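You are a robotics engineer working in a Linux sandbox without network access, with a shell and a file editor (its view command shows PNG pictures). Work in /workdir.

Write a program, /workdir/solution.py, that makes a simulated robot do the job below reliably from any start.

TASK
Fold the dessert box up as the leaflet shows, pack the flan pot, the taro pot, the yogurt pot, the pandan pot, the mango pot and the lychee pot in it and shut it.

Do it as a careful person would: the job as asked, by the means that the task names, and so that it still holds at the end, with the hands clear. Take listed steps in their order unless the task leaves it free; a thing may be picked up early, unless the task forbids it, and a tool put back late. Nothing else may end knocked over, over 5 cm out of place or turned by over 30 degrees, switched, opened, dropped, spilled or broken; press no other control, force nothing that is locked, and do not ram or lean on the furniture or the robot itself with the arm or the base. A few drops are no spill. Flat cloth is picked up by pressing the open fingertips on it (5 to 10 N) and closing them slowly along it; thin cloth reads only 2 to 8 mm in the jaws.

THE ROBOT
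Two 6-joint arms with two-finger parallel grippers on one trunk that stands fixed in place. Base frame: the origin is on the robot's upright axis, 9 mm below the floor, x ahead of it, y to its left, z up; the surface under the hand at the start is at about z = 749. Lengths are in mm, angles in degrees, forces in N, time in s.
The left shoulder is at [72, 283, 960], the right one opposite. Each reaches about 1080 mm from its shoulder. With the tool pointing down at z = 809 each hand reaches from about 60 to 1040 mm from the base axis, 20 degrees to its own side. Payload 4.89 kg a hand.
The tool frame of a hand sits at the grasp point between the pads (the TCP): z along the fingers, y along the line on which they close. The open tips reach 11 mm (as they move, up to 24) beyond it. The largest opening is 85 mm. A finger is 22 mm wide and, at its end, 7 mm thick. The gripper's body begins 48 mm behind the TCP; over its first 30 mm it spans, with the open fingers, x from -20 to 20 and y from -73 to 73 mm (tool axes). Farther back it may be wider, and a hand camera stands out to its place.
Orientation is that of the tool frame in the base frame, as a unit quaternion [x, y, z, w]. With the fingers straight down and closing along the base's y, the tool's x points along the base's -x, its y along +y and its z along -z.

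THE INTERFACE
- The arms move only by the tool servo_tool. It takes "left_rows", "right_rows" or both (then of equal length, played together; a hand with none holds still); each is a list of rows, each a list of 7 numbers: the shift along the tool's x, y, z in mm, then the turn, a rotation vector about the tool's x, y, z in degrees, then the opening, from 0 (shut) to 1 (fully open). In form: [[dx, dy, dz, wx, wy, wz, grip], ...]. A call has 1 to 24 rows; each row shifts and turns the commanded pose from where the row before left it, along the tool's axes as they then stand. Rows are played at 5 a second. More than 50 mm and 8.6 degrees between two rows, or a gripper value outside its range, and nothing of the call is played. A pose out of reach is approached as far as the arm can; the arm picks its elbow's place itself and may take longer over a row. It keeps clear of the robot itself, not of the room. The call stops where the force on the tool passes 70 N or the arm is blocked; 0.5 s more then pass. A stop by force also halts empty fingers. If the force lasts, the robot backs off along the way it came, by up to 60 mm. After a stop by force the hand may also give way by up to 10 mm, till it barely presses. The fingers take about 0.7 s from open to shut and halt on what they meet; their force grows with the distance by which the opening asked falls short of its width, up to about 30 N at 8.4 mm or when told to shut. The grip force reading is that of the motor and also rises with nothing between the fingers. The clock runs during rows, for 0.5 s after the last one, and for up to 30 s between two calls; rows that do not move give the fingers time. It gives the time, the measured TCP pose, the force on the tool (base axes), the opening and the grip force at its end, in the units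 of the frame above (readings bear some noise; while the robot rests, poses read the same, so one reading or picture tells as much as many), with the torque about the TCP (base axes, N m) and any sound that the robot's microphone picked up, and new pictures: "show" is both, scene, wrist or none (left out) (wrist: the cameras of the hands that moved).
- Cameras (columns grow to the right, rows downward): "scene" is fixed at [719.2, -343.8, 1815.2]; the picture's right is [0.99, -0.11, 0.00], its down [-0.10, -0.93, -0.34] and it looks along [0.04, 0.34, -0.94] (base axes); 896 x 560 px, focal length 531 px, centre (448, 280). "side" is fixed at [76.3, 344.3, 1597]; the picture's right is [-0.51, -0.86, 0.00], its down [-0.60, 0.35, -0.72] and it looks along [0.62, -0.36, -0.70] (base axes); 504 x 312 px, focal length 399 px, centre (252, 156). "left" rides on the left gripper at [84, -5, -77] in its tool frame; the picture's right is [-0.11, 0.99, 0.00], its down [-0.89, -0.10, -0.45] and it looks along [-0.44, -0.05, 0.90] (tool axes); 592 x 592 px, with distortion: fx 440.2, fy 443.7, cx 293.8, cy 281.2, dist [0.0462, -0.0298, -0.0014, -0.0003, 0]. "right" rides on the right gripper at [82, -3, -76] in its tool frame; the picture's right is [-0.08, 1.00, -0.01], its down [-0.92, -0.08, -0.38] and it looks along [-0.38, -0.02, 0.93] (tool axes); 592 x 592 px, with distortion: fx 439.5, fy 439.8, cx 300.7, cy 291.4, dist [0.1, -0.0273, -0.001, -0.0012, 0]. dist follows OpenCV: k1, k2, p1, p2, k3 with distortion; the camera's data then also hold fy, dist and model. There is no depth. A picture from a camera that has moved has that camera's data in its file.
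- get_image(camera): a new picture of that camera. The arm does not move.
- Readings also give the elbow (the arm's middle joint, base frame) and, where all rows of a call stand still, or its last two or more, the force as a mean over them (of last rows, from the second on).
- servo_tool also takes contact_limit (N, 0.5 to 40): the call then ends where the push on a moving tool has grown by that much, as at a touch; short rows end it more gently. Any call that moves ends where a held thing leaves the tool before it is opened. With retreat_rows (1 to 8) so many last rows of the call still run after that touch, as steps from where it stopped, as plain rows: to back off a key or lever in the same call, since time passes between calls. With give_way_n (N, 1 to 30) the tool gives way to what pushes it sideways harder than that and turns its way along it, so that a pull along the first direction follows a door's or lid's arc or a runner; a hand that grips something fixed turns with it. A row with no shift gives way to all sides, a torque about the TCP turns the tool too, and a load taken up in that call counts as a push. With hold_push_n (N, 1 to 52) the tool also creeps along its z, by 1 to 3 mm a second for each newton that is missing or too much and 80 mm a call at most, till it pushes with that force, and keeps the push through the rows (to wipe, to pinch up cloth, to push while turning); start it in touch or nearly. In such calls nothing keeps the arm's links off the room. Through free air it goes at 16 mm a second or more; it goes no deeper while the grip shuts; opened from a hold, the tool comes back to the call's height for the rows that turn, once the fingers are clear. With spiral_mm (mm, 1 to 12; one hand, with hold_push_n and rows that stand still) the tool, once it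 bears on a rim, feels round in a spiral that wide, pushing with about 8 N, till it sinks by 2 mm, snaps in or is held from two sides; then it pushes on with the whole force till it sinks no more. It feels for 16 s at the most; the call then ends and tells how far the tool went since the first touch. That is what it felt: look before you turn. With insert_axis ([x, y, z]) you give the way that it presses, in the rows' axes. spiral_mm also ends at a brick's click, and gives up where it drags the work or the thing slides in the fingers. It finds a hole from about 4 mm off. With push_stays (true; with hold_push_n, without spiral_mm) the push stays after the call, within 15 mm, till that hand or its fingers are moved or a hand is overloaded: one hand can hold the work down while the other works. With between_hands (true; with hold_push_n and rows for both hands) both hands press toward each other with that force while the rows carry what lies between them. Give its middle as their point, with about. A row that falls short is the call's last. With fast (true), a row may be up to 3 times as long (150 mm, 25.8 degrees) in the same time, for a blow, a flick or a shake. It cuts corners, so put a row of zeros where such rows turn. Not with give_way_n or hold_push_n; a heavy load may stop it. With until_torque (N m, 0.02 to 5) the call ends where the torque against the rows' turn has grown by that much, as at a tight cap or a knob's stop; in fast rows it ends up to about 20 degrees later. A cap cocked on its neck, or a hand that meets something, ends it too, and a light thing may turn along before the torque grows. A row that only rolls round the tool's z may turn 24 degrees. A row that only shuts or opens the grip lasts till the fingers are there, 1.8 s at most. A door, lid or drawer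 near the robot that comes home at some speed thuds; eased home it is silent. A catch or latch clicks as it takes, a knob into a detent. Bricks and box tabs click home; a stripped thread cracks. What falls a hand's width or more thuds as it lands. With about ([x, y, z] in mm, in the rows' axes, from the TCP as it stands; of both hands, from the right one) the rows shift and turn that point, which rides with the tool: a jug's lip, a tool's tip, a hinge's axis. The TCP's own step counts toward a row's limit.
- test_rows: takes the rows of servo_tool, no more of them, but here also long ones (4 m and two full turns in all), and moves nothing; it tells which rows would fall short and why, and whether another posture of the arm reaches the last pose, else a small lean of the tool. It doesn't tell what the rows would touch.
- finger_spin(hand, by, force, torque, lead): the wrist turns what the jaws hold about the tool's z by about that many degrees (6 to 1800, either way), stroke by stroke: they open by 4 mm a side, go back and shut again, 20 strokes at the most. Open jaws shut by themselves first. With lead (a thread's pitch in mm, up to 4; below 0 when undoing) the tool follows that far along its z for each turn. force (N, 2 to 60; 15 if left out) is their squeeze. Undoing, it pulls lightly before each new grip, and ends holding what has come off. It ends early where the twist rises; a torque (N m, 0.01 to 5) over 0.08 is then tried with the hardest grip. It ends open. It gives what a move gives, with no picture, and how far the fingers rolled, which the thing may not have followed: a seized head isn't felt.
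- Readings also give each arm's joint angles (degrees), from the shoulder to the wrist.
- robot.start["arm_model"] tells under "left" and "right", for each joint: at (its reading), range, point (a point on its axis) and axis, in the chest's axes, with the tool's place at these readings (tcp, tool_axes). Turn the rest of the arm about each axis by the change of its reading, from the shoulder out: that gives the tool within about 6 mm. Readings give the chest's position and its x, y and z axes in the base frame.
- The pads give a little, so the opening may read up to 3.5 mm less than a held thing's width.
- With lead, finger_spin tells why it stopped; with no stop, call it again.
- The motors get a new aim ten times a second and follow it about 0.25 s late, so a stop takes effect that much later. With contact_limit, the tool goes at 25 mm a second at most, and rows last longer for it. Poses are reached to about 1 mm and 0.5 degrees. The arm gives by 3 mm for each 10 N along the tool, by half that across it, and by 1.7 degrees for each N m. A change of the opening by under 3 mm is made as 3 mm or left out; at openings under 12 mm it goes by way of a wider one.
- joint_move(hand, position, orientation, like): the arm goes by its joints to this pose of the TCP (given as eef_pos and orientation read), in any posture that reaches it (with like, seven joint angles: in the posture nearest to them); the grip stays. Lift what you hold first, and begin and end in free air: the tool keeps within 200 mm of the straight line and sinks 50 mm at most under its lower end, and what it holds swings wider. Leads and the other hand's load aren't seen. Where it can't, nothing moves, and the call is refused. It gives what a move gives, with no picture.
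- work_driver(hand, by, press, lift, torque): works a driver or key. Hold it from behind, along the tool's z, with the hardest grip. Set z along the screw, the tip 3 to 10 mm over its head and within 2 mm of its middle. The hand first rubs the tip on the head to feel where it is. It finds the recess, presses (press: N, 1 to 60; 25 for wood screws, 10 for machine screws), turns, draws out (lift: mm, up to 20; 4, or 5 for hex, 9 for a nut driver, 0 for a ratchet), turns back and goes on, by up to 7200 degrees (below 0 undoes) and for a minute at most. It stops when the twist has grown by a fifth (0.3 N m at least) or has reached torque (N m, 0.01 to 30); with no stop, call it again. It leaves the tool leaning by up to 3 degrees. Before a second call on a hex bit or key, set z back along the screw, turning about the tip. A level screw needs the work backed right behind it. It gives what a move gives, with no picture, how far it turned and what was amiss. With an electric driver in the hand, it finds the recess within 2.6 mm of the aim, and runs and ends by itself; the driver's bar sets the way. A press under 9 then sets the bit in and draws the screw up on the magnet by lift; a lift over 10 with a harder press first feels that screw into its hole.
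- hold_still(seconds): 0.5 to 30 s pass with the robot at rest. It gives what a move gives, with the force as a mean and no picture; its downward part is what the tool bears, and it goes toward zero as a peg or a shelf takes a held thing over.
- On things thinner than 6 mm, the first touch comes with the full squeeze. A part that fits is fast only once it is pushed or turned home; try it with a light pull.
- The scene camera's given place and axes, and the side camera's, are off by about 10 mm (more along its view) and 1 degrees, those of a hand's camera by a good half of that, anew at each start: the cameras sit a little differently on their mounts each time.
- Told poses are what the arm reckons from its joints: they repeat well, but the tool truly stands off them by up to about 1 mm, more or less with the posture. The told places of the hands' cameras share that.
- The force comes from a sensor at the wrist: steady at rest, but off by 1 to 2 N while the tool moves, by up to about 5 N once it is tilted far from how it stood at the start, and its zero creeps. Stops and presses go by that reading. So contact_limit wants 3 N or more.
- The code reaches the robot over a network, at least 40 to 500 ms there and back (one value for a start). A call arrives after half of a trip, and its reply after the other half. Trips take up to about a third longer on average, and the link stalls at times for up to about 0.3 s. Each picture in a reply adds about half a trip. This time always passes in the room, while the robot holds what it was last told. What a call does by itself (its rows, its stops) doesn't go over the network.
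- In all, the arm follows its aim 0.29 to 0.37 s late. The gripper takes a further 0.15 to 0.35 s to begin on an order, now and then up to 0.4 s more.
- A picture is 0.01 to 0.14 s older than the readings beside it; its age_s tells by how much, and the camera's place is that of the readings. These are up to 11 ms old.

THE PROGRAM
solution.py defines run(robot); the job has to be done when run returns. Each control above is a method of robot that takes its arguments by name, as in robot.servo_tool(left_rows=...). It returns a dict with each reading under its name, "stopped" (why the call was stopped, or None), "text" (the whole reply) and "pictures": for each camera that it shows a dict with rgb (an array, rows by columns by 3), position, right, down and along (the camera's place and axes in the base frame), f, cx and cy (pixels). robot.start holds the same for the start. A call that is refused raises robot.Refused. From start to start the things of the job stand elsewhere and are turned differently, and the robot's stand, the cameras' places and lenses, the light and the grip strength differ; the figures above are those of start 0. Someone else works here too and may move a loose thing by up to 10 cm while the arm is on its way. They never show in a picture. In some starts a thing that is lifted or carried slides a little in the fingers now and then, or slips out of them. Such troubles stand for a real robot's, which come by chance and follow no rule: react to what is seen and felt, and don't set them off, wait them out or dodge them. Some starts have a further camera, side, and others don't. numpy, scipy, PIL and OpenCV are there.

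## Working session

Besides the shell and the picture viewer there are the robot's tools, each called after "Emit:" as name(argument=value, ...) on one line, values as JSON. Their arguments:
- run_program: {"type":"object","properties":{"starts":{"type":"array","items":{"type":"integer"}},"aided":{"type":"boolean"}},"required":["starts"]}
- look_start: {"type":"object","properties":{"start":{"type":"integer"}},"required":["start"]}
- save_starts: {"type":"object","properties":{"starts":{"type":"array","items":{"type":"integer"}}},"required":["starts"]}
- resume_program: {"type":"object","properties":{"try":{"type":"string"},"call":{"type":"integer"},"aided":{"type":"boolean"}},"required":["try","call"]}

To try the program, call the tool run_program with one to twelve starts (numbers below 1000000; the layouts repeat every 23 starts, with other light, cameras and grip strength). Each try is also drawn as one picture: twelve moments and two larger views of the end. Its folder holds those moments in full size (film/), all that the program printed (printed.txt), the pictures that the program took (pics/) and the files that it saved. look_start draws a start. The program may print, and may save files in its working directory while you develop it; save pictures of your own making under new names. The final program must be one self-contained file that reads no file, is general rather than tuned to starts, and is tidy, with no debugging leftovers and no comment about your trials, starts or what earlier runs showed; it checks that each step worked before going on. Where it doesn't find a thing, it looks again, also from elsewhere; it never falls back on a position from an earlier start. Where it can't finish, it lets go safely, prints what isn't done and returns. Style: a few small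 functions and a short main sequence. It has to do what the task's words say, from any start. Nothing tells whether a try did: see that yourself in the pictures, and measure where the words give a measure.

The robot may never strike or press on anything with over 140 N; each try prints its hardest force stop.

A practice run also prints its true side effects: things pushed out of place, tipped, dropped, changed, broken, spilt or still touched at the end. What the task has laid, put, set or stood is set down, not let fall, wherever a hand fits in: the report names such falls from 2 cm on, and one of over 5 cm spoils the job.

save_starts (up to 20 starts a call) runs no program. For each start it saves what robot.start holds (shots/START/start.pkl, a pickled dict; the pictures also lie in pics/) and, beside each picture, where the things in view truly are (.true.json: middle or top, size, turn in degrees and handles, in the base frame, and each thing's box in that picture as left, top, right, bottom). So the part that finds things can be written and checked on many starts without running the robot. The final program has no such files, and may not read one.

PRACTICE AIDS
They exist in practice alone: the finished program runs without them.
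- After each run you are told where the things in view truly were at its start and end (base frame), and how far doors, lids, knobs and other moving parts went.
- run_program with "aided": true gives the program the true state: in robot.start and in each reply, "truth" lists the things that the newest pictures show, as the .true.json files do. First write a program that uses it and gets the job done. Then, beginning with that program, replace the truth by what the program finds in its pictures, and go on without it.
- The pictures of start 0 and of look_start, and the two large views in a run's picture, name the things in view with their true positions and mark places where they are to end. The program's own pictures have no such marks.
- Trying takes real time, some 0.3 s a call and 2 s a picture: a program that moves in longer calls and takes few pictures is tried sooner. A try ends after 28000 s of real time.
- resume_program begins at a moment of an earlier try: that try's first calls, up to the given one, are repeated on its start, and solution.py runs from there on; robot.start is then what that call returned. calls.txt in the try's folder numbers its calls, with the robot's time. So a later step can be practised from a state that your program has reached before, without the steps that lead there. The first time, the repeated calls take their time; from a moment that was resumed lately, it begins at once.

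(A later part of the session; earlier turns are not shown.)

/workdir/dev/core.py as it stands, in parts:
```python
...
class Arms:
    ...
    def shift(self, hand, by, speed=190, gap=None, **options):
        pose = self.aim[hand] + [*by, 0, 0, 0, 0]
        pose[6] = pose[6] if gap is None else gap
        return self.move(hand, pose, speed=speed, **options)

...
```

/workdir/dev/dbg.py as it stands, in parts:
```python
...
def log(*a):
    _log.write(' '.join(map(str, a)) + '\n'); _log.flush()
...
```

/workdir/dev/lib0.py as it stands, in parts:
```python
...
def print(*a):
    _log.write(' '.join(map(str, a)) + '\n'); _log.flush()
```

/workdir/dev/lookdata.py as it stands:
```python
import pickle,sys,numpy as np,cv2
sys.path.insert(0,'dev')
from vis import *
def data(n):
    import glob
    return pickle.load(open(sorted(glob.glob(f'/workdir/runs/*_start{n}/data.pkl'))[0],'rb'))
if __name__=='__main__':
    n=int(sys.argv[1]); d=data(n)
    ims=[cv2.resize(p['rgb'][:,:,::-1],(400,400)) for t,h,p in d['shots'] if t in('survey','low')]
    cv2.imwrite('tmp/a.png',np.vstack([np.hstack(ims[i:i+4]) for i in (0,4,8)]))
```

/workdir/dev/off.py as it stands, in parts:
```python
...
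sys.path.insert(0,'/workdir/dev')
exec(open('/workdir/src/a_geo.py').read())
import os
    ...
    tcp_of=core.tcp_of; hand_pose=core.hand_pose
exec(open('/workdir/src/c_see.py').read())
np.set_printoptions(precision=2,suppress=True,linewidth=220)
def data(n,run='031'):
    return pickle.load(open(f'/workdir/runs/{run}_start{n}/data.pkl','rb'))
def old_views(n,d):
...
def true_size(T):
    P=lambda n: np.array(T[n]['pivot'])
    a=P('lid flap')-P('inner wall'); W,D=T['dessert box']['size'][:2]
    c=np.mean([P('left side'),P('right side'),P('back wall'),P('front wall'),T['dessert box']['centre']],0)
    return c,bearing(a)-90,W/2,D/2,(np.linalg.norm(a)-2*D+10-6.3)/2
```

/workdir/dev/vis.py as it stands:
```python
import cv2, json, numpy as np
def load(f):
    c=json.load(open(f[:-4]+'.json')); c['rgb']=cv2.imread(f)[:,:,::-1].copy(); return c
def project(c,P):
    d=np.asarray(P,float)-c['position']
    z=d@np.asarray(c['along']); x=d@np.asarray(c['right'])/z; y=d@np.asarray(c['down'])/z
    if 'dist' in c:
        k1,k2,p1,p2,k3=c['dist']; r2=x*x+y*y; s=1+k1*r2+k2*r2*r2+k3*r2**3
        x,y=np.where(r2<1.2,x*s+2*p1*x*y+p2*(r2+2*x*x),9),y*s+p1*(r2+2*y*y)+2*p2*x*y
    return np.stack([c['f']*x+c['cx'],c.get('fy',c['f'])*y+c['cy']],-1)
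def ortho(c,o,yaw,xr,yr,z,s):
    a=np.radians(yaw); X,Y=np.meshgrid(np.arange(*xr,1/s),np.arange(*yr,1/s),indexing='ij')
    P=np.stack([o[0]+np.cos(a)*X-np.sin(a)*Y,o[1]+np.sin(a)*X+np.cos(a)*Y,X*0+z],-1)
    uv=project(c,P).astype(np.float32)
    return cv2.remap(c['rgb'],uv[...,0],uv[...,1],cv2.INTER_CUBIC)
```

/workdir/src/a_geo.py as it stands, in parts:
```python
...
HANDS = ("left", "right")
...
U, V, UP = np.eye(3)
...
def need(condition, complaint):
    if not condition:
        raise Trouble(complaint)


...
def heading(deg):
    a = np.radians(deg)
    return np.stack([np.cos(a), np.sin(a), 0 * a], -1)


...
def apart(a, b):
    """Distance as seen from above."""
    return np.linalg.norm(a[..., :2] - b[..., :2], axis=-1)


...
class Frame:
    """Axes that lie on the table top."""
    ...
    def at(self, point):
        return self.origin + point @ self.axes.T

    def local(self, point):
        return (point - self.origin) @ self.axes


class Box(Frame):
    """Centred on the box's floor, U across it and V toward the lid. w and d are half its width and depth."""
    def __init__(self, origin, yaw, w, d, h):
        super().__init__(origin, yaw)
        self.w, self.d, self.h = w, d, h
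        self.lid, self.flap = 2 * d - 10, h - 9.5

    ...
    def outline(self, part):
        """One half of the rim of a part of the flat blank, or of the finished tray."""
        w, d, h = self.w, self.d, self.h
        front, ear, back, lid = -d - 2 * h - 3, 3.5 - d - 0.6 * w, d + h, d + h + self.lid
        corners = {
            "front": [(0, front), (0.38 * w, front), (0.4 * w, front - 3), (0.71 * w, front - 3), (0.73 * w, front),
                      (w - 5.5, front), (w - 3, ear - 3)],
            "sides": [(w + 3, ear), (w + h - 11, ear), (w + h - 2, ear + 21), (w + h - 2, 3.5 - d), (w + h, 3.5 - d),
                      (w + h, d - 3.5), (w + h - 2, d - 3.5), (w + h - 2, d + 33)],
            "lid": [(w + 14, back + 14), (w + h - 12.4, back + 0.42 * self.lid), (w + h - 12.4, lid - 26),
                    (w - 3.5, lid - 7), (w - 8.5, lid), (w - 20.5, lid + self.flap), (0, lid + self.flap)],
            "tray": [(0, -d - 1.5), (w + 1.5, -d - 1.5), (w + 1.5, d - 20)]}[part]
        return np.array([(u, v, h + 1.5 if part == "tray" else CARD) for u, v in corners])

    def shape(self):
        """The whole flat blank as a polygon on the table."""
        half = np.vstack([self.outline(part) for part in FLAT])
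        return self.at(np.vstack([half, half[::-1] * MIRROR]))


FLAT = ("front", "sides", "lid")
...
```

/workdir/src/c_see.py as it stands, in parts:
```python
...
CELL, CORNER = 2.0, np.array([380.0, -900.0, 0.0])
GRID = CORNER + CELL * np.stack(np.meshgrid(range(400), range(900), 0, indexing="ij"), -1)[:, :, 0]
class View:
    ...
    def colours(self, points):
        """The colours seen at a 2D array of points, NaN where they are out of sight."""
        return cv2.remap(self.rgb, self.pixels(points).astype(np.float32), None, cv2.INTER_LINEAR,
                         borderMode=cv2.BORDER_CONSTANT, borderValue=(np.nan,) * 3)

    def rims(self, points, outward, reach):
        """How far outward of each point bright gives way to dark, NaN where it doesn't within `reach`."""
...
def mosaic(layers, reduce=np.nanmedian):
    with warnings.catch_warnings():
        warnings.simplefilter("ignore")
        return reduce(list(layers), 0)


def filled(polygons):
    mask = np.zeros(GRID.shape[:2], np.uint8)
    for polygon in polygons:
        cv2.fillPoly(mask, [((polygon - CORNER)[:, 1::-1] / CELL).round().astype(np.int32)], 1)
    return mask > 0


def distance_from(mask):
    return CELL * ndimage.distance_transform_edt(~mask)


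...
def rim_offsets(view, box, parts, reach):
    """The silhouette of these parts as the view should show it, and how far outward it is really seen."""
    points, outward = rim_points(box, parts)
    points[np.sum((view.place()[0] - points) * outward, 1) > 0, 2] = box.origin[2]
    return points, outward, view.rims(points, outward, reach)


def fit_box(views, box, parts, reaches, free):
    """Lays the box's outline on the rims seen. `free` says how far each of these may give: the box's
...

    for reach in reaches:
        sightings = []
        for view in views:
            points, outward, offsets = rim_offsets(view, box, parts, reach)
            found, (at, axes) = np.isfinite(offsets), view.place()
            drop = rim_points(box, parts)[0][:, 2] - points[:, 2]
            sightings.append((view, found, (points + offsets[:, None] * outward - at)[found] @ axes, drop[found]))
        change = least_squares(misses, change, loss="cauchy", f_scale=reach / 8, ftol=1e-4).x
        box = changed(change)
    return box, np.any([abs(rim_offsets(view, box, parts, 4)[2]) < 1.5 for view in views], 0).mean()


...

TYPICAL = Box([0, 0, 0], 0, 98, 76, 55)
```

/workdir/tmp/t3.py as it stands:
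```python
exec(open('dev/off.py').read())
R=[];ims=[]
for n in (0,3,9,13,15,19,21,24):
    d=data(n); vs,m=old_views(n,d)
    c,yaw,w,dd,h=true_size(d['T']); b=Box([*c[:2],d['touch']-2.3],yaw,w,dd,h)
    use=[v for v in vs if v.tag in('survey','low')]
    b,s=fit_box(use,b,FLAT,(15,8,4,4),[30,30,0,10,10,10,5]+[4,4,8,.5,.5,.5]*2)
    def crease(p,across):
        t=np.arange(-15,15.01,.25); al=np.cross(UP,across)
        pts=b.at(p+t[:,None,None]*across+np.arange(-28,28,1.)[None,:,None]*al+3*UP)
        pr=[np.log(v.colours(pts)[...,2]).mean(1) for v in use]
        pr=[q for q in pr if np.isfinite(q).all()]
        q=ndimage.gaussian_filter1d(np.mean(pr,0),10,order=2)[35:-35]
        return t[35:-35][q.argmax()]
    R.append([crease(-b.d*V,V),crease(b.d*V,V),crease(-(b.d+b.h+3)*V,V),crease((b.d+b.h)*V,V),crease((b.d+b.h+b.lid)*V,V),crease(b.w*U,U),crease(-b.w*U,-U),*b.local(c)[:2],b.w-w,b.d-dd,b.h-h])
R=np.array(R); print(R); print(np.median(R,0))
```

```bash
cd /workdir && python3 - <<'E'
import re
s=open('src/a_geo.py').read()
a=s.index('        front, ear, back, lid =');b=s.index('            "tray"')
s=s[:a]+'''        front, ear, side, lid = -d - 2 * h - 4.2, 1.6 - d - 0.6 * w, w + h - 0.5, d + h + self.lid
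        corners = {
            "front": [(0, front), (0.38 * w, front), (0.4 * w, front - 3), (0.71 * w, front - 3), (0.73 * w, front),
                      (w - 5.5, front), (w - 3, ear - 3)],
            "sides": [(w + 3, ear), (side - 11, ear), (side - 2, ear + 21), (side - 2, 3.5 - d), (side, 3.5 - d),
                      (side, d - 3.5), (side - 2, d - 3.5), (side - 2, d + 33)],
            "lid": [(w + 14, d + h + 11), (side - 12.5, d + h + 0.4 * self.lid), (side - 12.5, lid - 27),
                    (w - 4, lid - 7), (w - 9, lid), (w - 21, lid + self.flap), (0, lid + self.flap)],
'''+s[b:]
s=s.replace('2 * d - 10, h - 9.5','2 * d - 10.3, h - 9.7')
open('src/a_geo.py','w').write(s)
E
python3 tmp/t3.py
```

```text
[[-1.75 -1.    2.75 -1.   -0.5  -0.25 -0.75  0.24 -3.05  0.27 -0.19  0.01]
 [-0.25  0.    4.    0.   -0.25  0.   -0.5  -0.07  0.06  0.13  0.34 -0.16]
 [-1.    0.5   3.75  0.5   0.   -0.25 -0.5   0.39 -0.16  0.1  -0.29  0.55]
 [ 0.5   0.25  4.75  0.25 -0.25 -0.25 -0.25 -0.48  0.13 -0.04  0.15  0.11]
 [-0.25  0.75  4.5   0.5   0.25  0.75 -0.25 -0.95 -0.78 -0.25 -0.05 -0.52]
 [ 0.5   0.75  4.5   0.75 -0.25  0.    0.    0.24  1.18 -0.26  0.14  0.49]
 [-0.5  -0.25  3.75  0.25 -0.5  -0.75  0.75 -0.02  0.08 -0.23  0.06 -0.14]
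 [-0.5  -0.25  4.   -0.5  -0.25 -0.25 -0.75  0.05  0.01  0.03 -0.04 -0.11]]
[-0.38  0.12  4.    0.25 -0.25 -0.25 -0.38  0.02  0.04 -0.    0.01 -0.05]
```

```bash
cd /workdir && cat > tmp/t4.py <<'E'
exec(open('dev/off.py').read())
for n in (0,19,13):
    d=data(n); vs,m=old_views(n,d)
    c,yaw,w,dd,h=true_size(d['T']); b=Box([*c[:2],d['touch']-2.3],yaw,w,dd,h)
    use=[v for v in vs if v.tag in('survey','low')]
    b,s=fit_box(use,b,FLAT,(20,12,8,8,4,4),[30,30,0,10,10,10,5]+[4,4,8,.5,.5,.5]*2)
    print(n,b.local(c),b.w-w,b.d-dd,b.h-h,m)
    for v in use:
        o=rim_offsets(v,b,FLAT,6)[2]; k=np.isfinite(o).sum()
        if k>5:
            b2,_=fit_box([v],b,FLAT,(12,6,4),[30,30,0,10]); print('  ',v.tag,v.hand,k,f'{np.nanmedian(abs(o)):.2f}',b.local(b2.origin),f'{b2.yaw-b.yaw:.2f}')
E
python3 tmp/t4.py; python3 dev/lookdata.py 0
```

```text
0 [ 0.24 -3.1   1.62] 0.26454092964128506 -0.20282398806438096 0.012094989666572076 {'left': array([ 4.63, -4.16, -0.88, -0.1 , -0.43, -0.2 ]), 'right': array([ 1.29, -0.09,  5.67, -0.24,  0.56, -0.07])}
   survey left 53 0.20 [0.12 0.41 0.  ] -0.04
   survey right 27 0.20 [0.36 0.49 0.  ] 0.11
   survey left 68 0.40 [-0.2   0.52  0.  ] 0.04
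   survey right 54 0.40 [ 0.84 -0.04  0.  ] 0.07
   survey left 121 0.20 [-0.12 -0.36  0.  ] -0.03
   survey right 123 0.20 [-0.08 -0.13  0.  ] 0.01
   survey left 94 0.40 [ 0.34 -0.18  0.  ] -0.07
   survey right 85 0.40 [-0.21  0.31  0.  ] -0.00
   low left 70 0.20 [0.02 0.18 0.  ] 0.01
   low right 56 0.20 [-0.04 -0.12  0.  ] -0.04
   low left 28 0.00 [ 0.17 -5.54  0.  ] -0.02
   low right 56 0.20 [-0.33 -0.05  0.  ] -0.04
19 [0.23 1.21 1.12] -0.2593149413647069 0.14789649184595532 0.46996913666222184 {'left': array([ 2.8 , -6.24,  8.36,  0.33,  0.01, -0.38]), 'right': array([-11.32,   2.45, -11.52,  -0.58,  -0.3 ,   0.15])}
   survey left 103 0.20 [-0.04 -0.1   0.  ] 0.01
   survey right 28 0.20 [-1.36 -0.18  0.  ] -0.37
   survey left 91 0.20 [0.14 0.1  0.  ] 0.04
   survey right 15 0.20 [-0.86 -0.64  0.  ] -0.15
   survey left 61 0.40 [-0.3 -0.   0. ] -0.01
   survey right 58 0.30 [0.16 3.08 0.  ] -0.07
   survey left 74 0.20 [-0.1   0.22  0.  ] -0.01
   survey right 66 0.40 [-0.72  0.05  0.  ] -0.20
   low left 61 0.00 [ 0.06 -0.17  0.  ] 0.04
   low right 31 0.20 [-0.65  0.05  0.  ] -0.14
   low left 43 0.20 [-0.48  0.02  0.  ] 0.09
   low right 31 0.20 [0.09 0.09 0.  ] -0.11
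13 [-0.47  0.12  1.32] -0.028160715379570433 0.14568534314334158 0.11140187701646198 {'left': array([-3.39,  0.07, -9.28,  0.02,  0.21, -0.65]), 'right': array([ 1.69, -1.15, 19.81, -0.17,  0.62,  0.7 ])}
   survey left 13 0.40 [-0.36  0.39  0.  ] -0.10
   survey right 77 0.20 [ 0.07 -0.08  0.  ] 0.02
   survey left 6 0.70 [-2.72 -0.61  0.  ] 0.84
   survey right 66 0.20 [ 0.05 -0.16  0.  ] -0.05
   survey left 65 0.20 [ 0.08 -0.03  0.  ] -0.09
   survey right 72 0.20 [-0.32 -0.02  0.  ] -0.00
   survey left 61 0.40 [-0.31  0.21  0.  ] -0.10
   survey right 73 0.20 [0.2  0.26 0.  ] -0.01
   low left 77 0.20 [ 0.11 -0.07  0.  ] 0.02
   low right 60 0.20 [-0.06  0.09  0.  ] -0.01
   low left 34 0.20 [ 0.22 -0.14  0.  ] -0.03
   low right 44 0.20 [-0.42  0.08  0.  ] -0.06
```

```bash
cd /workdir && python3 - <<'E'
s=open('src/c_see.py').read()
s=s.replace('f_scale=reach / 8','f_scale=reach ** 2 / 30')
s=s.replace('''

TYPICAL = Box([0, 0, 0], 0, 98, 76, 55)
''','''

def paleness(views, box, points, measure):
    """What each view shows at the points, on a scale from the table's colour (0) to the card's (1)."""
    blank = filled([box.shape()])
    card, table = distance_from(~blank) > 15, abs(distance_from(blank) - 35) < 20
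    for hand in HANDS:
        own = [view for view in views if view.hand == hand]
        flat = np.array([measure(view.colours(GRID + box.origin[2] * UP)) for view in own])
        pale, dark = np.nanmedian(flat[:, card]), np.nanpercentile(flat[:, table], 35)
        for view in own:
            yield (measure(view.colours(points)) - dark) / (pale - dark)


def find_table(views, box):
    """A frame on the table's near edge (U into the table) and a map of its bare top."""
    layers = paleness(views, box, GRID + box.origin[2] * UP, lambda rgb: cv2.blur(rgb[..., 2] / rgb[..., 0], (3, 3)))
    bare = ndimage.binary_opening(mosaic(layers, np.nanmax) < 0.6, iterations=4)
    patches = ndimage.label(bare)[0]
    bare = np.isin(patches, patches[bare & (distance_from(filled([box.shape()])) < 30)])
    y = np.flatnonzero(bare.any(0))
    x, y, _ = GRID[bare.argmax(0)[y], y].T
    near = abs(np.polyval(stats.siegelslopes(x, y), y) - x) < 5
    need(near.sum() > 120, "the table's edge was not found")
    slope, ahead = np.polyfit(y[near], x[near], 1)
    return Frame([ahead - CELL, 0, box.origin[2]], -np.degrees(np.arctan(slope))), bare


def find_pots(views, box, edge):
    """Where the pots stand, by their white rims."""
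    layers = paleness(views, box, GRID + (box.origin[2] + POT_HEIGHT) * UP, lambda rgb: rgb.min(-1))
    pale = np.nan_to_num(mosaic(layers)).clip(0, 0.8) / 0.8
    off = CELL * np.hypot(*np.mgrid[-18:19, -18:19])
    rings = [cv2.filter2D(pale, -1, ring / ring.sum()) for ring in (np.clip(2 - abs(off - r), 0, 1) for r in range(20, 34))]
    score = np.max(np.subtract(rings[:-7], rings[7:]), 0) * (edge.local(GRID)[..., 0] > 0)
    peaks = (score == ndimage.maximum_filter(score, 35)) & (score > 0.15)
    return [(s, at + box.origin[2] * UP) for s, at in sorted(zip(score[peaks], GRID[peaks]), key=lambda p: -p[0])]


TYPICAL = Box([0, 0, 0], 0, 98, 76, 55)
POT_HEIGHT = 24.0
''')
open('src/c_see.py','w').write(s)
E
cat > tmp/t5.py <<'E'
exec(open('dev/off.py').read())
ims=[]
for n in (0,3,9,13,15,19,21,24):
    d=data(n); vs,m=old_views(n,d); t0=time.time()
    c,yaw,w,dd,h=true_size(d['T']); b=Box([*c[:2],d['touch']-2.3],yaw,w,dd,h)
    use=[v for v in vs if v.tag in('survey','low')]
    b,s=fit_box(use,b,FLAT,(20,10,6,4),[30,30,0,10,10,10,5]+[4,4,8,.5,.5,.5]*2)
    edge,bare=find_table(use[:8],b); pots=find_pots(use[:8],b,edge)
    tp=np.array([t['centre'] for k,t in d['T'].items() if k.endswith('pot')])
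    print(n,b.local(c)[:2],edge.origin,round(edge.yaw,2),np.array([s for s,_ in pots]),np.array([apart(tp,p).min() for _,p in pots[:7]]),round(time.time()-t0,1))
    im=np.nan_to_num(mosaic(v.colours(GRID+b.origin[2]*UP) for v in use[:8]))[:,:,::-1].astype(np.uint8).copy()
    im[bare^ndimage.binary_erosion(bare)]=(0,255,0)
    px=lambda p:tuple(((p-CORNER)[1::-1]/CELL).astype(int).tolist())
    cv2.line(im,px(edge.at(-900*V)),px(edge.at(900*V)),(255,0,0))
    for s,p in pots: cv2.circle(im,px(p),16,(0,0,255))
    ims.append(im[::-1,::-1])
cv2.imwrite('tmp/a.png',np.vstack([np.hstack(ims[i:i+2]) for i in (0,2,4,6)]))
E
python3 tmp/t5.py
```

```text
0 [ 0.19 -2.76] [591.75   0.   749.38] 9.54 [1.   0.9  0.9  0.88 0.75 0.75 0.58 0.47 0.45 0.41 0.39 0.37 0.37 0.35 0.34 0.34 0.32 0.32 0.31 0.3  0.28 0.27 0.26 0.26 0.25 0.25 0.25 0.24 0.23 0.23 0.22 0.22 0.22 0.22 0.21 0.21 0.21 0.21 0.18 0.16 0.15] [  2.24   2.24   1.     0.     3.61   0.   382.6 ] 2.0Traceback (most recent call last):
  File "/workdir/tmp/t5.py", line 8, in <module>
    edge,bare=find_table(use[:8],b); pots=find_pots(use[:8],b,edge)
              ~~~~~~~~~~^^^^^^^^^^^
  File "<string>", line 159, in find_table
  File "<string>", line 25, in need
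Trouble: the table's edge was not found
```

View /workdir/tmp/a.png

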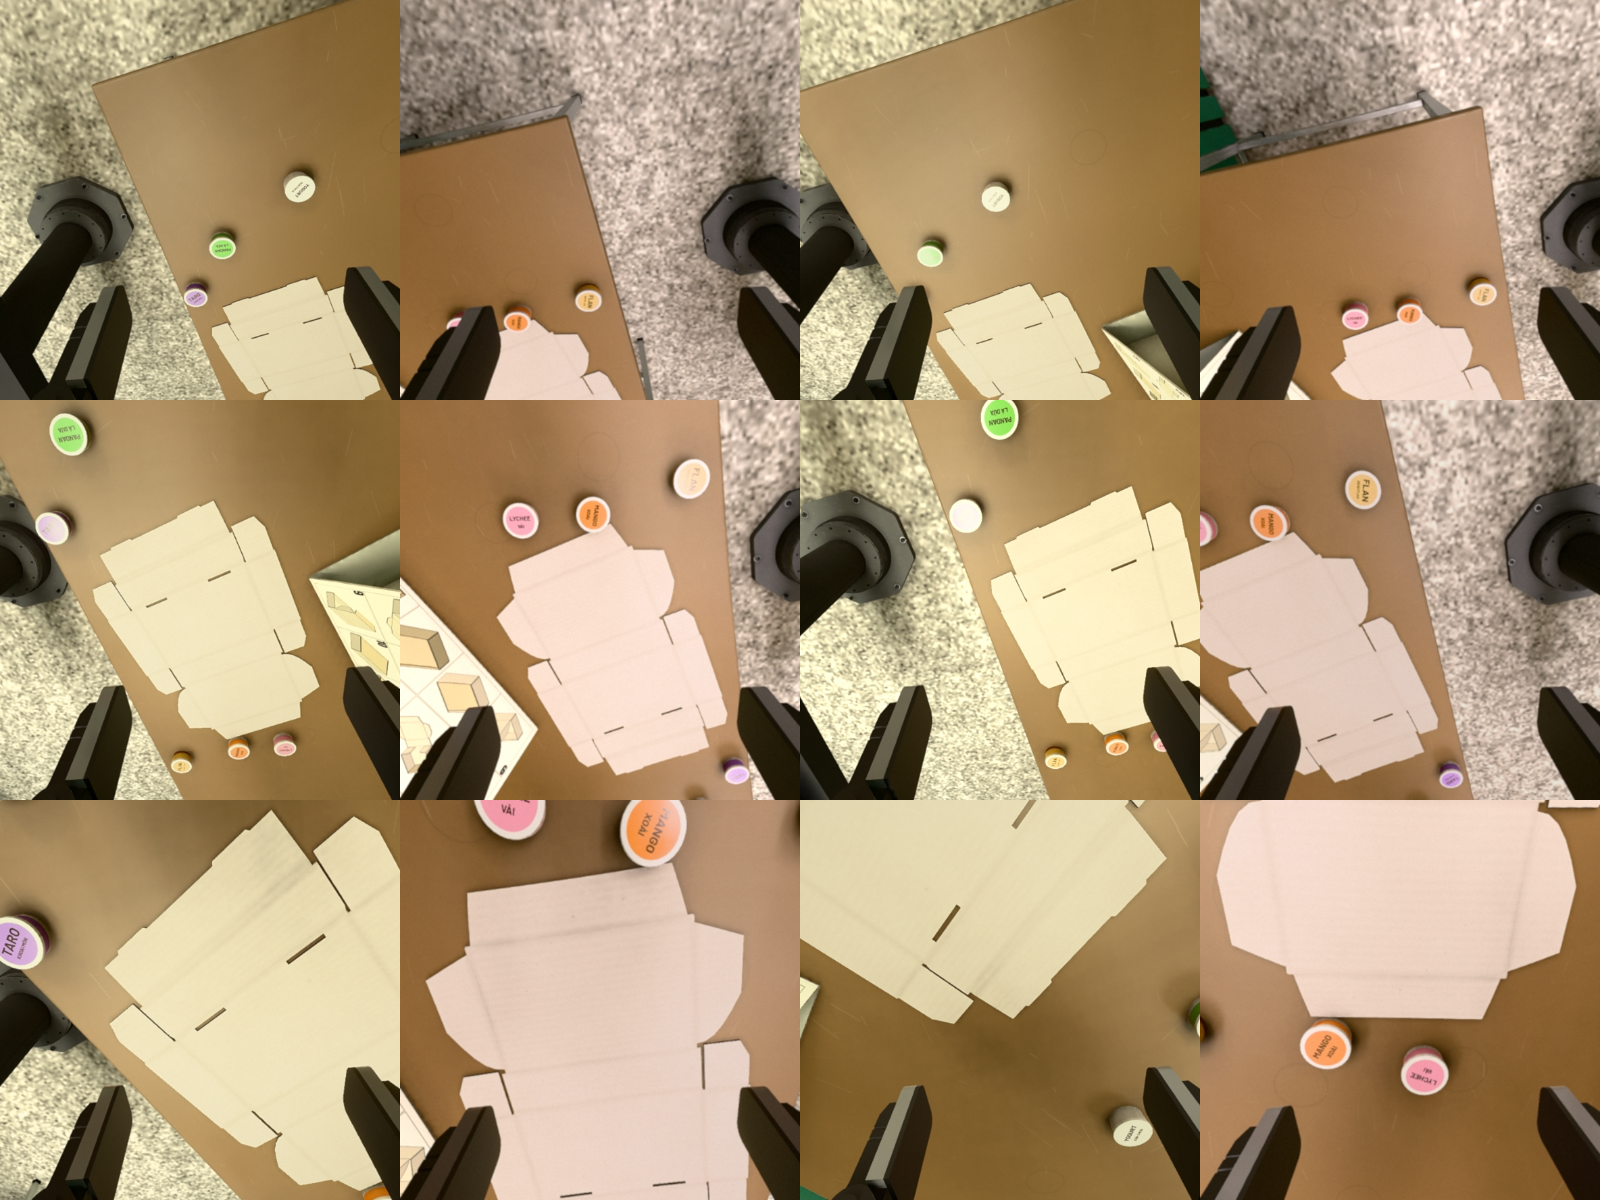

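```bash
cd /workdir && cat > tmp/t6.py <<'E'
exec(open('dev/off.py').read())
ims=[]
for n in (0,3,9,13,15,19,21,24):
    d=data(n); vs,m=old_views(n,d); t0=time.time()
    c,yaw,w,dd,h=true_size(d['T']); b=Box([*c[:2],d['touch']-2.3],yaw,w,dd,h)
    use=[v for v in vs if v.tag in('survey','low')]
    b,s=fit_box(use,b,FLAT,(20,10,6,4),[30,30,0,10,10,10,5]+[4,4,8,.5,.5,.5]*2)
    L=list(paleness(use[:8], b, GRID + b.origin[2] * UP, lambda rgb: cv2.blur(rgb[..., 2] / rgb[..., 0], (3, 3))))
    im=np.nan_to_num(mosaic(v.colours(GRID+b.origin[2]*UP) for v in use[:8]))[:,:,::-1].clip(0,255).astype(np.uint8)
    cm=lambda a:cv2.applyColorMap((np.nan_to_num(a,nan=1.2).clip(-.3,1.2)*170+51).astype(np.uint8),cv2.COLORMAP_JET)
    ims.append(np.hstack([cv2.resize(x[::-1,::-1],None,fx=.5,fy=.5,interpolation=cv2.INTER_AREA) for x in (im,cm(mosaic(L)),cm(mosaic(L,np.nanmax)))]))
cv2.imwrite('tmp/a.png',np.vstack(ims))
E
python3 tmp/t6.py
```

```text
<string>:145: RuntimeWarning: All-NaN slice encountered
<string>:145: RuntimeWarning: All-NaN slice encountered
numpy/lib/_nanfunctions_impl.py:1406: RuntimeWarning: All-NaN slice encountered
  return _nanquantile_unchecked(
<string>:145: RuntimeWarning: All-NaN slice encountered
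numpy/lib/_nanfunctions_impl.py:1406: RuntimeWarning: All-NaN slice encountered
  return _nanquantile_unchecked(
```

View /workdir/tmp/a.png

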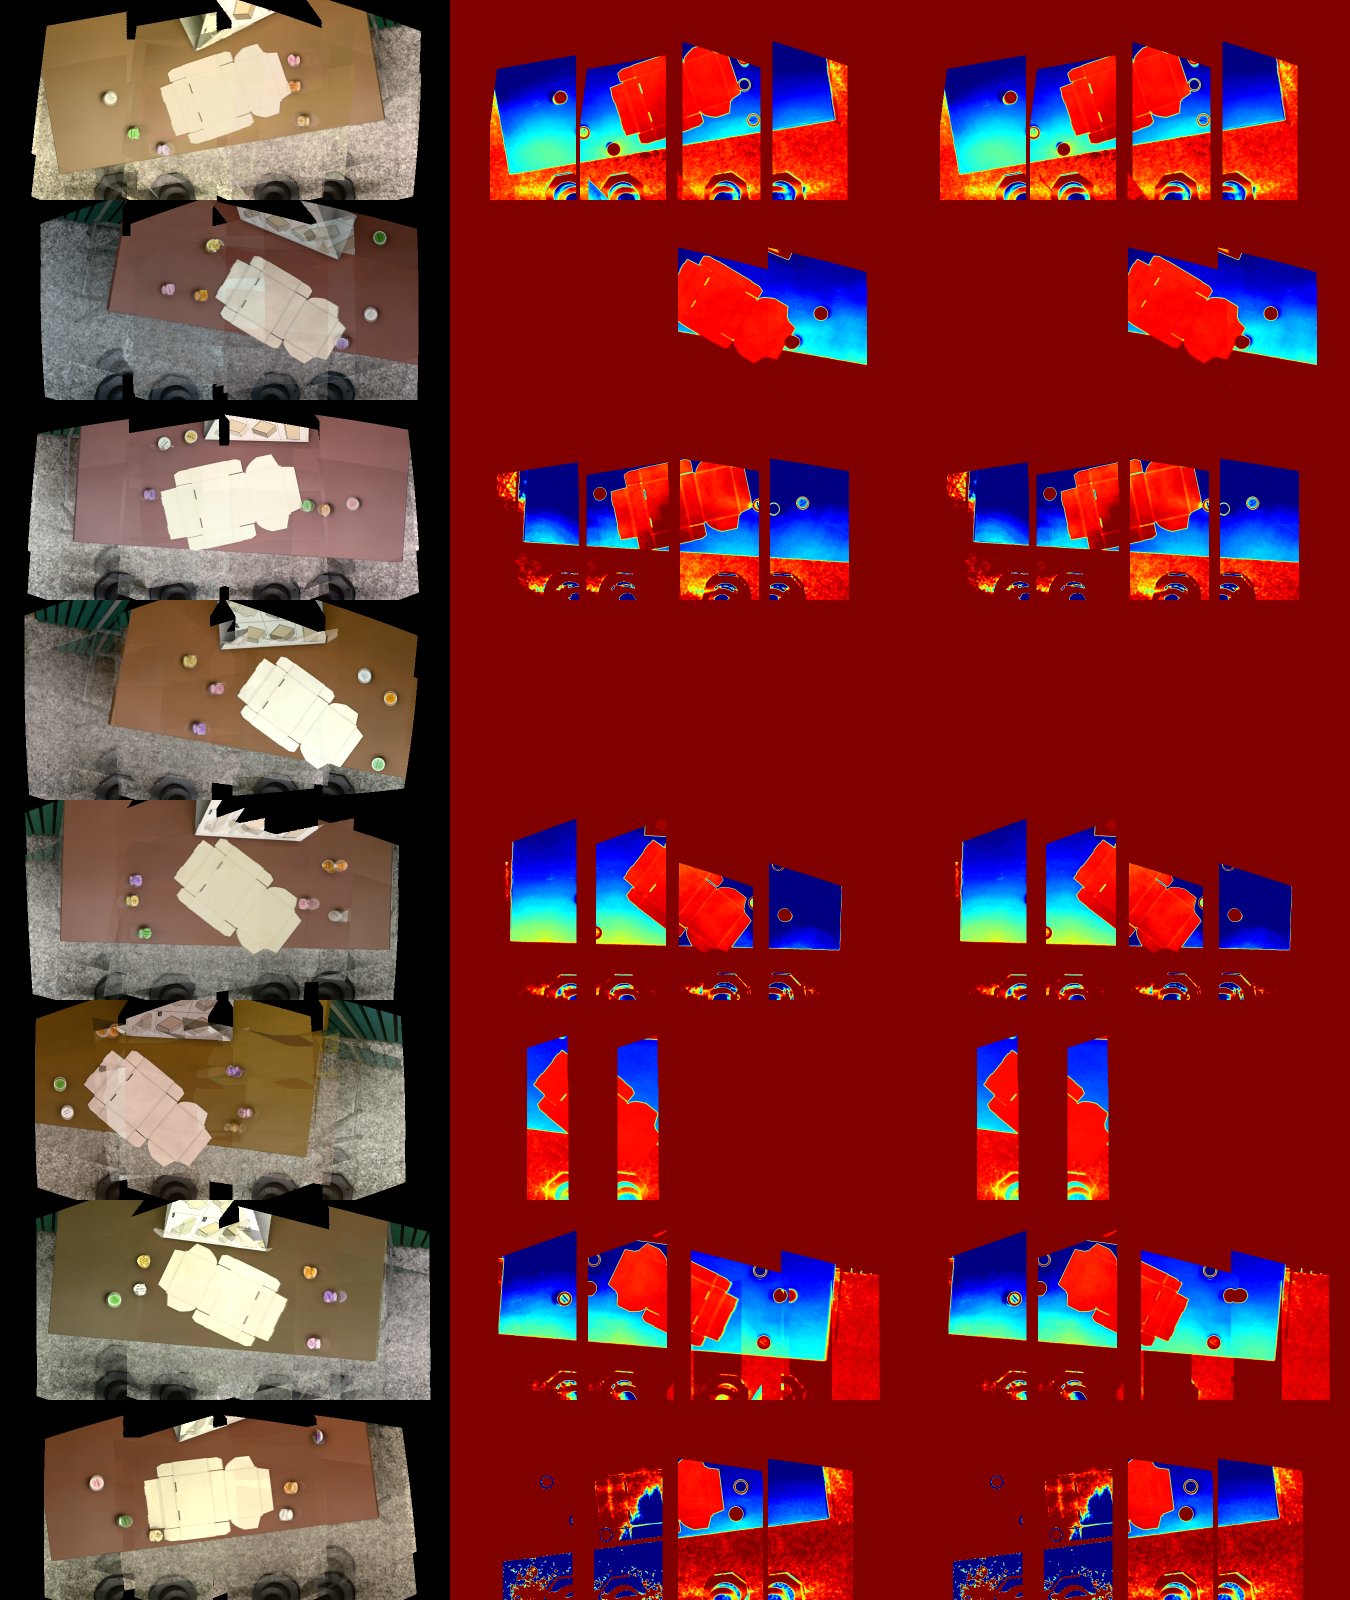

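```bash
cd /workdir && python3 - <<'E'
s=open('src/c_see.py').read()
a=s.index('def paleness');b=s.index('TYPICAL = Box')
s=s[:a]+'''def find_table(views, box):
    """A frame on the table's near edge, with U into the table, and a map of its smooth, bare top."""
    def roughness(view):
        shades = np.log(view.colours(GRID + box.origin[2] * UP) + 20)
        return ndimage.gaussian_gradient_magnitude(shades, 1, truncate=2, axes=(0, 1)).max(-1)

    blank = filled([box.shape()])
    patches = ndimage.label(ndimage.binary_opening((mosaic(map(roughness, views)) < 0.02) & ~blank, iterations=4))[0]
    beside = np.bincount(patches[distance_from(blank) < 60])
    bare = np.isin(patches, np.flatnonzero(beside > 400)) & (patches > 0)
    columns = np.flatnonzero(bare.any(0))
    x, y, _ = GRID[bare.argmax(0)[columns], columns].T
    lines = [np.polyfit(y[[i, j]], x[[i, j]], 1) for i in range(0, len(y), 15) for j in range(i + 60, len(y), 15)]
    near = max((abs(np.polyval(line, y) - x) < 3 for line in lines), key=np.sum, default=[])
    need(np.sum(near) > 120, "the table's edge was not found")
    slope, ahead = np.polyfit(y[near], x[near], 1)
    return Frame([ahead - 2 * CELL, 0, box.origin[2]], -np.degrees(np.arctan(slope))), bare


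def find_pots(views, level, bare):
    """Where the pots stand, by their white rims."""
    shade = mosaic(np.log(view.colours(GRID + (level + POT_HEIGHT) * UP).min(-1)) for view in views)
    def contrast(radius, direction):
        rim, beyond = (ndimage.shift(shade, -r * direction[:2] / CELL, order=0, cval=np.nan) for r in (radius - 2.5, radius + 4))
        return np.nan_to_num(rim - beyond).clip(-0.3, 0.3) / 0.3
    score = np.max([np.mean([contrast(r, way) for way in heading(np.arange(0, 360, 15))], 0) for r in range(21, 30, 2)], 0)
    score[ndimage.uniform_filter(1.0 * bare, 55) < 0.1] = 0
    peaks = (score == ndimage.maximum_filter(score, 35)) & (score > 0.3)
    return [(s, at + level * UP) for s, at in sorted(zip(score[peaks], GRID[peaks]), key=lambda p: -p[0])]


'''+s[b:]
open('src/c_see.py','w').write(s)
s=open('tmp/t5.py').read().replace('find_pots(use[:8],b,edge)','find_pots(use[:8],b.origin[2],bare)')
open('tmp/t5.py','w').write(s)
E
python3 tmp/t5.py; python3 -c "import scipy,cv2,numpy; print(scipy.__version__,cv2.__version__,numpy.__version__)"
```

```text
0 [ 0.19 -2.76] [594.54   0.   749.38] 9.58 [1.   1.   1.   1.   1.   1.   1.   1.   1.   1.   1.   1.   1.   1.   1.   1.   1.   1.   1.   1.   1.   1.   1.   0.91 0.64 0.62 0.61 0.58 0.58 0.57 0.54 0.54 0.54 0.53 0.52 0.5  0.49 0.47 0.46 0.45 0.45 0.45 0.44
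 0.44 0.44 0.44 0.44 0.43 0.43 0.43 0.41 0.41 0.41 0.4  0.4  0.4  0.4  0.4  0.38 0.38 0.37 0.37 0.36 0.36 0.35 0.33 0.31 0.31] [3.   1.   3.61 2.24 2.24 2.24 2.24] 2.3
3 [-0.06  0.07] [657.98   0.   731.18] -10.07 [1.   1.   1.   1.   1.   1.   1.   1.   1.   1.   1.   1.   1.   1.   1.   1.   1.   1.   1.   1.   1.   1.   1.   1.   1.   1.   1.   1.   1.   1.   1.   1.   0.66 0.65 0.61 0.6  0.59 0.58 0.55 0.55 0.54 0.52 0.52
 0.52 0.51 0.5  0.49 0.48 0.48 0.46 0.46 0.45 0.45 0.45 0.43 0.42 0.41 0.38 0.35 0.35 0.34 0.34 0.34 0.33 0.33 0.33 0.33 0.31] [2.24 1.   2.83 2.   2.   0.   2.  ] 2.2
9 [ 0.39 -0.18] [575.23   0.   738.58] -3.53 [1.   1.   1.   1.   1.   1.   1.   1.   1.   1.   1.   1.   1.   1.   1.   1.   1.   0.96 0.92 0.72 0.66 0.6  0.59 0.57 0.56 0.55 0.54 0.52 0.52 0.52 0.49 0.49 0.49 0.49 0.47 0.46 0.46 0.46 0.45 0.45 0.45 0.45 0.44
 0.44 0.43 0.43 0.42 0.42 0.41 0.4  0.4  0.39 0.37 0.37 0.37 0.37 0.35 0.34 0.34 0.33 0.33 0.31 0.31] [1.   1.   4.24 3.16 3.16 3.16 1.41] 2.2
13 [-0.47  0.12] [597.76   0.   744.68] -10.17 [1.   1.   1.   1.   1.   1.   1.   1.   1.   1.   1.   1.   1.   1.   1.   1.   1.   1.   1.   1.   1.   1.   1.   1.   1.   1.   1.   1.   1.   1.   1.   1.   1.   1.   1.   1.   1.   1.   1.   1.   1.   0.71 0.64
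 0.62 0.61 0.6  0.58 0.57 0.57 0.56 0.55 0.54 0.54 0.54 0.53 0.52 0.52 0.52 0.5  0.49 0.49 0.49 0.49 0.48 0.47 0.46 0.45 0.45 0.44 0.42 0.42 0.42 0.41 0.4  0.39 0.39 0.39 0.38 0.38 0.37 0.36 0.36 0.36 0.35 0.34 0.33] [2.24 1.   1.   3.   2.24 2.24 2.  ] 2.3
15 [-0.94 -0.79] [597.02   0.   736.88] -1.57 [1.   1.   1.   1.   1.   1.   1.   1.   1.   1.   1.   1.   1.   1.   1.   1.   1.   1.   1.   1.   1.   1.   1.   1.   1.   0.98 0.65 0.63 0.61 0.57 0.57 0.55 0.54 0.52 0.5  0.5  0.5  0.5  0.49 0.47 0.47 0.47 0.46
 0.46 0.46 0.45 0.44 0.44 0.44 0.43 0.43 0.43 0.42 0.41 0.41 0.41 0.4  0.4  0.39 0.38 0.38 0.38 0.37 0.36 0.35 0.34 0.34 0.33 0.33 0.32 0.31 0.3 ] [2.24 1.   2.24 1.   3.   4.12 2.24] 2.2
19 [0.25 1.21] [593.87   0.   741.88] -7.32 [1.   1.   1.   1.   1.   1.   1.   1.   1.   1.   1.   1.   1.   1.   1.   1.   1.   1.   1.   1.   1.   1.   1.   1.   1.   1.   1.   1.   1.   1.   1.   1.   1.   1.   1.   1.   1.   1.   1.   0.93 0.81 0.8  0.74
 0.66 0.64 0.64 0.63 0.61 0.59 0.59 0.56 0.56 0.55 0.54 0.52 0.51 0.51 0.51 0.5  0.5  0.5  0.5  0.49 0.49 0.49 0.49 0.49 0.48 0.48 0.47 0.47 0.47 0.45 0.44 0.44 0.44 0.42 0.41 0.41 0.39 0.38 0.37 0.36 0.36 0.36 0.35
 0.35 0.33 0.33 0.33 0.32 0.31] [1.   2.24 4.12 2.24 1.   2.24 4.12] 2.3
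21 [-0.02  0.08] [586.06   0.   746.48] -4.76 [1.   1.   1.   1.   1.   1.   1.   1.   1.   1.   1.   1.   1.   1.   1.   1.   1.   1.   1.   1.   1.   1.   1.   1.   1.   1.   1.   1.   1.   1.   1.   1.   1.   0.71 0.68 0.68 0.64 0.63 0.62 0.59 0.58 0.57 0.57
 0.55 0.54 0.53 0.51 0.51 0.51 0.51 0.49 0.49 0.49 0.48 0.48 0.48 0.48 0.47 0.46 0.46 0.46 0.46 0.45 0.45 0.44 0.43 0.43 0.43 0.43 0.42 0.42 0.42 0.41 0.41 0.4  0.4  0.4  0.4  0.39 0.39 0.39 0.38 0.38 0.38 0.37 0.37
 0.36 0.33 0.3 ] [2.24 2.24 3.   1.   1.   2.24 2.24] 2.2
24 [0.06 0.01] [627.36   0.   738.08] 7.51 [1.   1.   1.   1.   1.   1.   1.   1.   1.   1.   1.   1.   1.   1.   1.   1.   1.   1.   1.   1.   1.   1.   1.   1.   0.64 0.62 0.61 0.6  0.58 0.57 0.55 0.54 0.54 0.52 0.52 0.51 0.51 0.51 0.5  0.49 0.49 0.48 0.48
 0.48 0.46 0.46 0.45 0.45 0.45 0.44 0.44 0.43 0.43 0.42 0.42 0.4  0.39 0.38 0.35 0.35 0.35 0.33 0.32 0.32] [1.41 2.83 0.   2.   4.   2.83 4.47] 2.2
1.16.1 4.12.0 2.3.5
```

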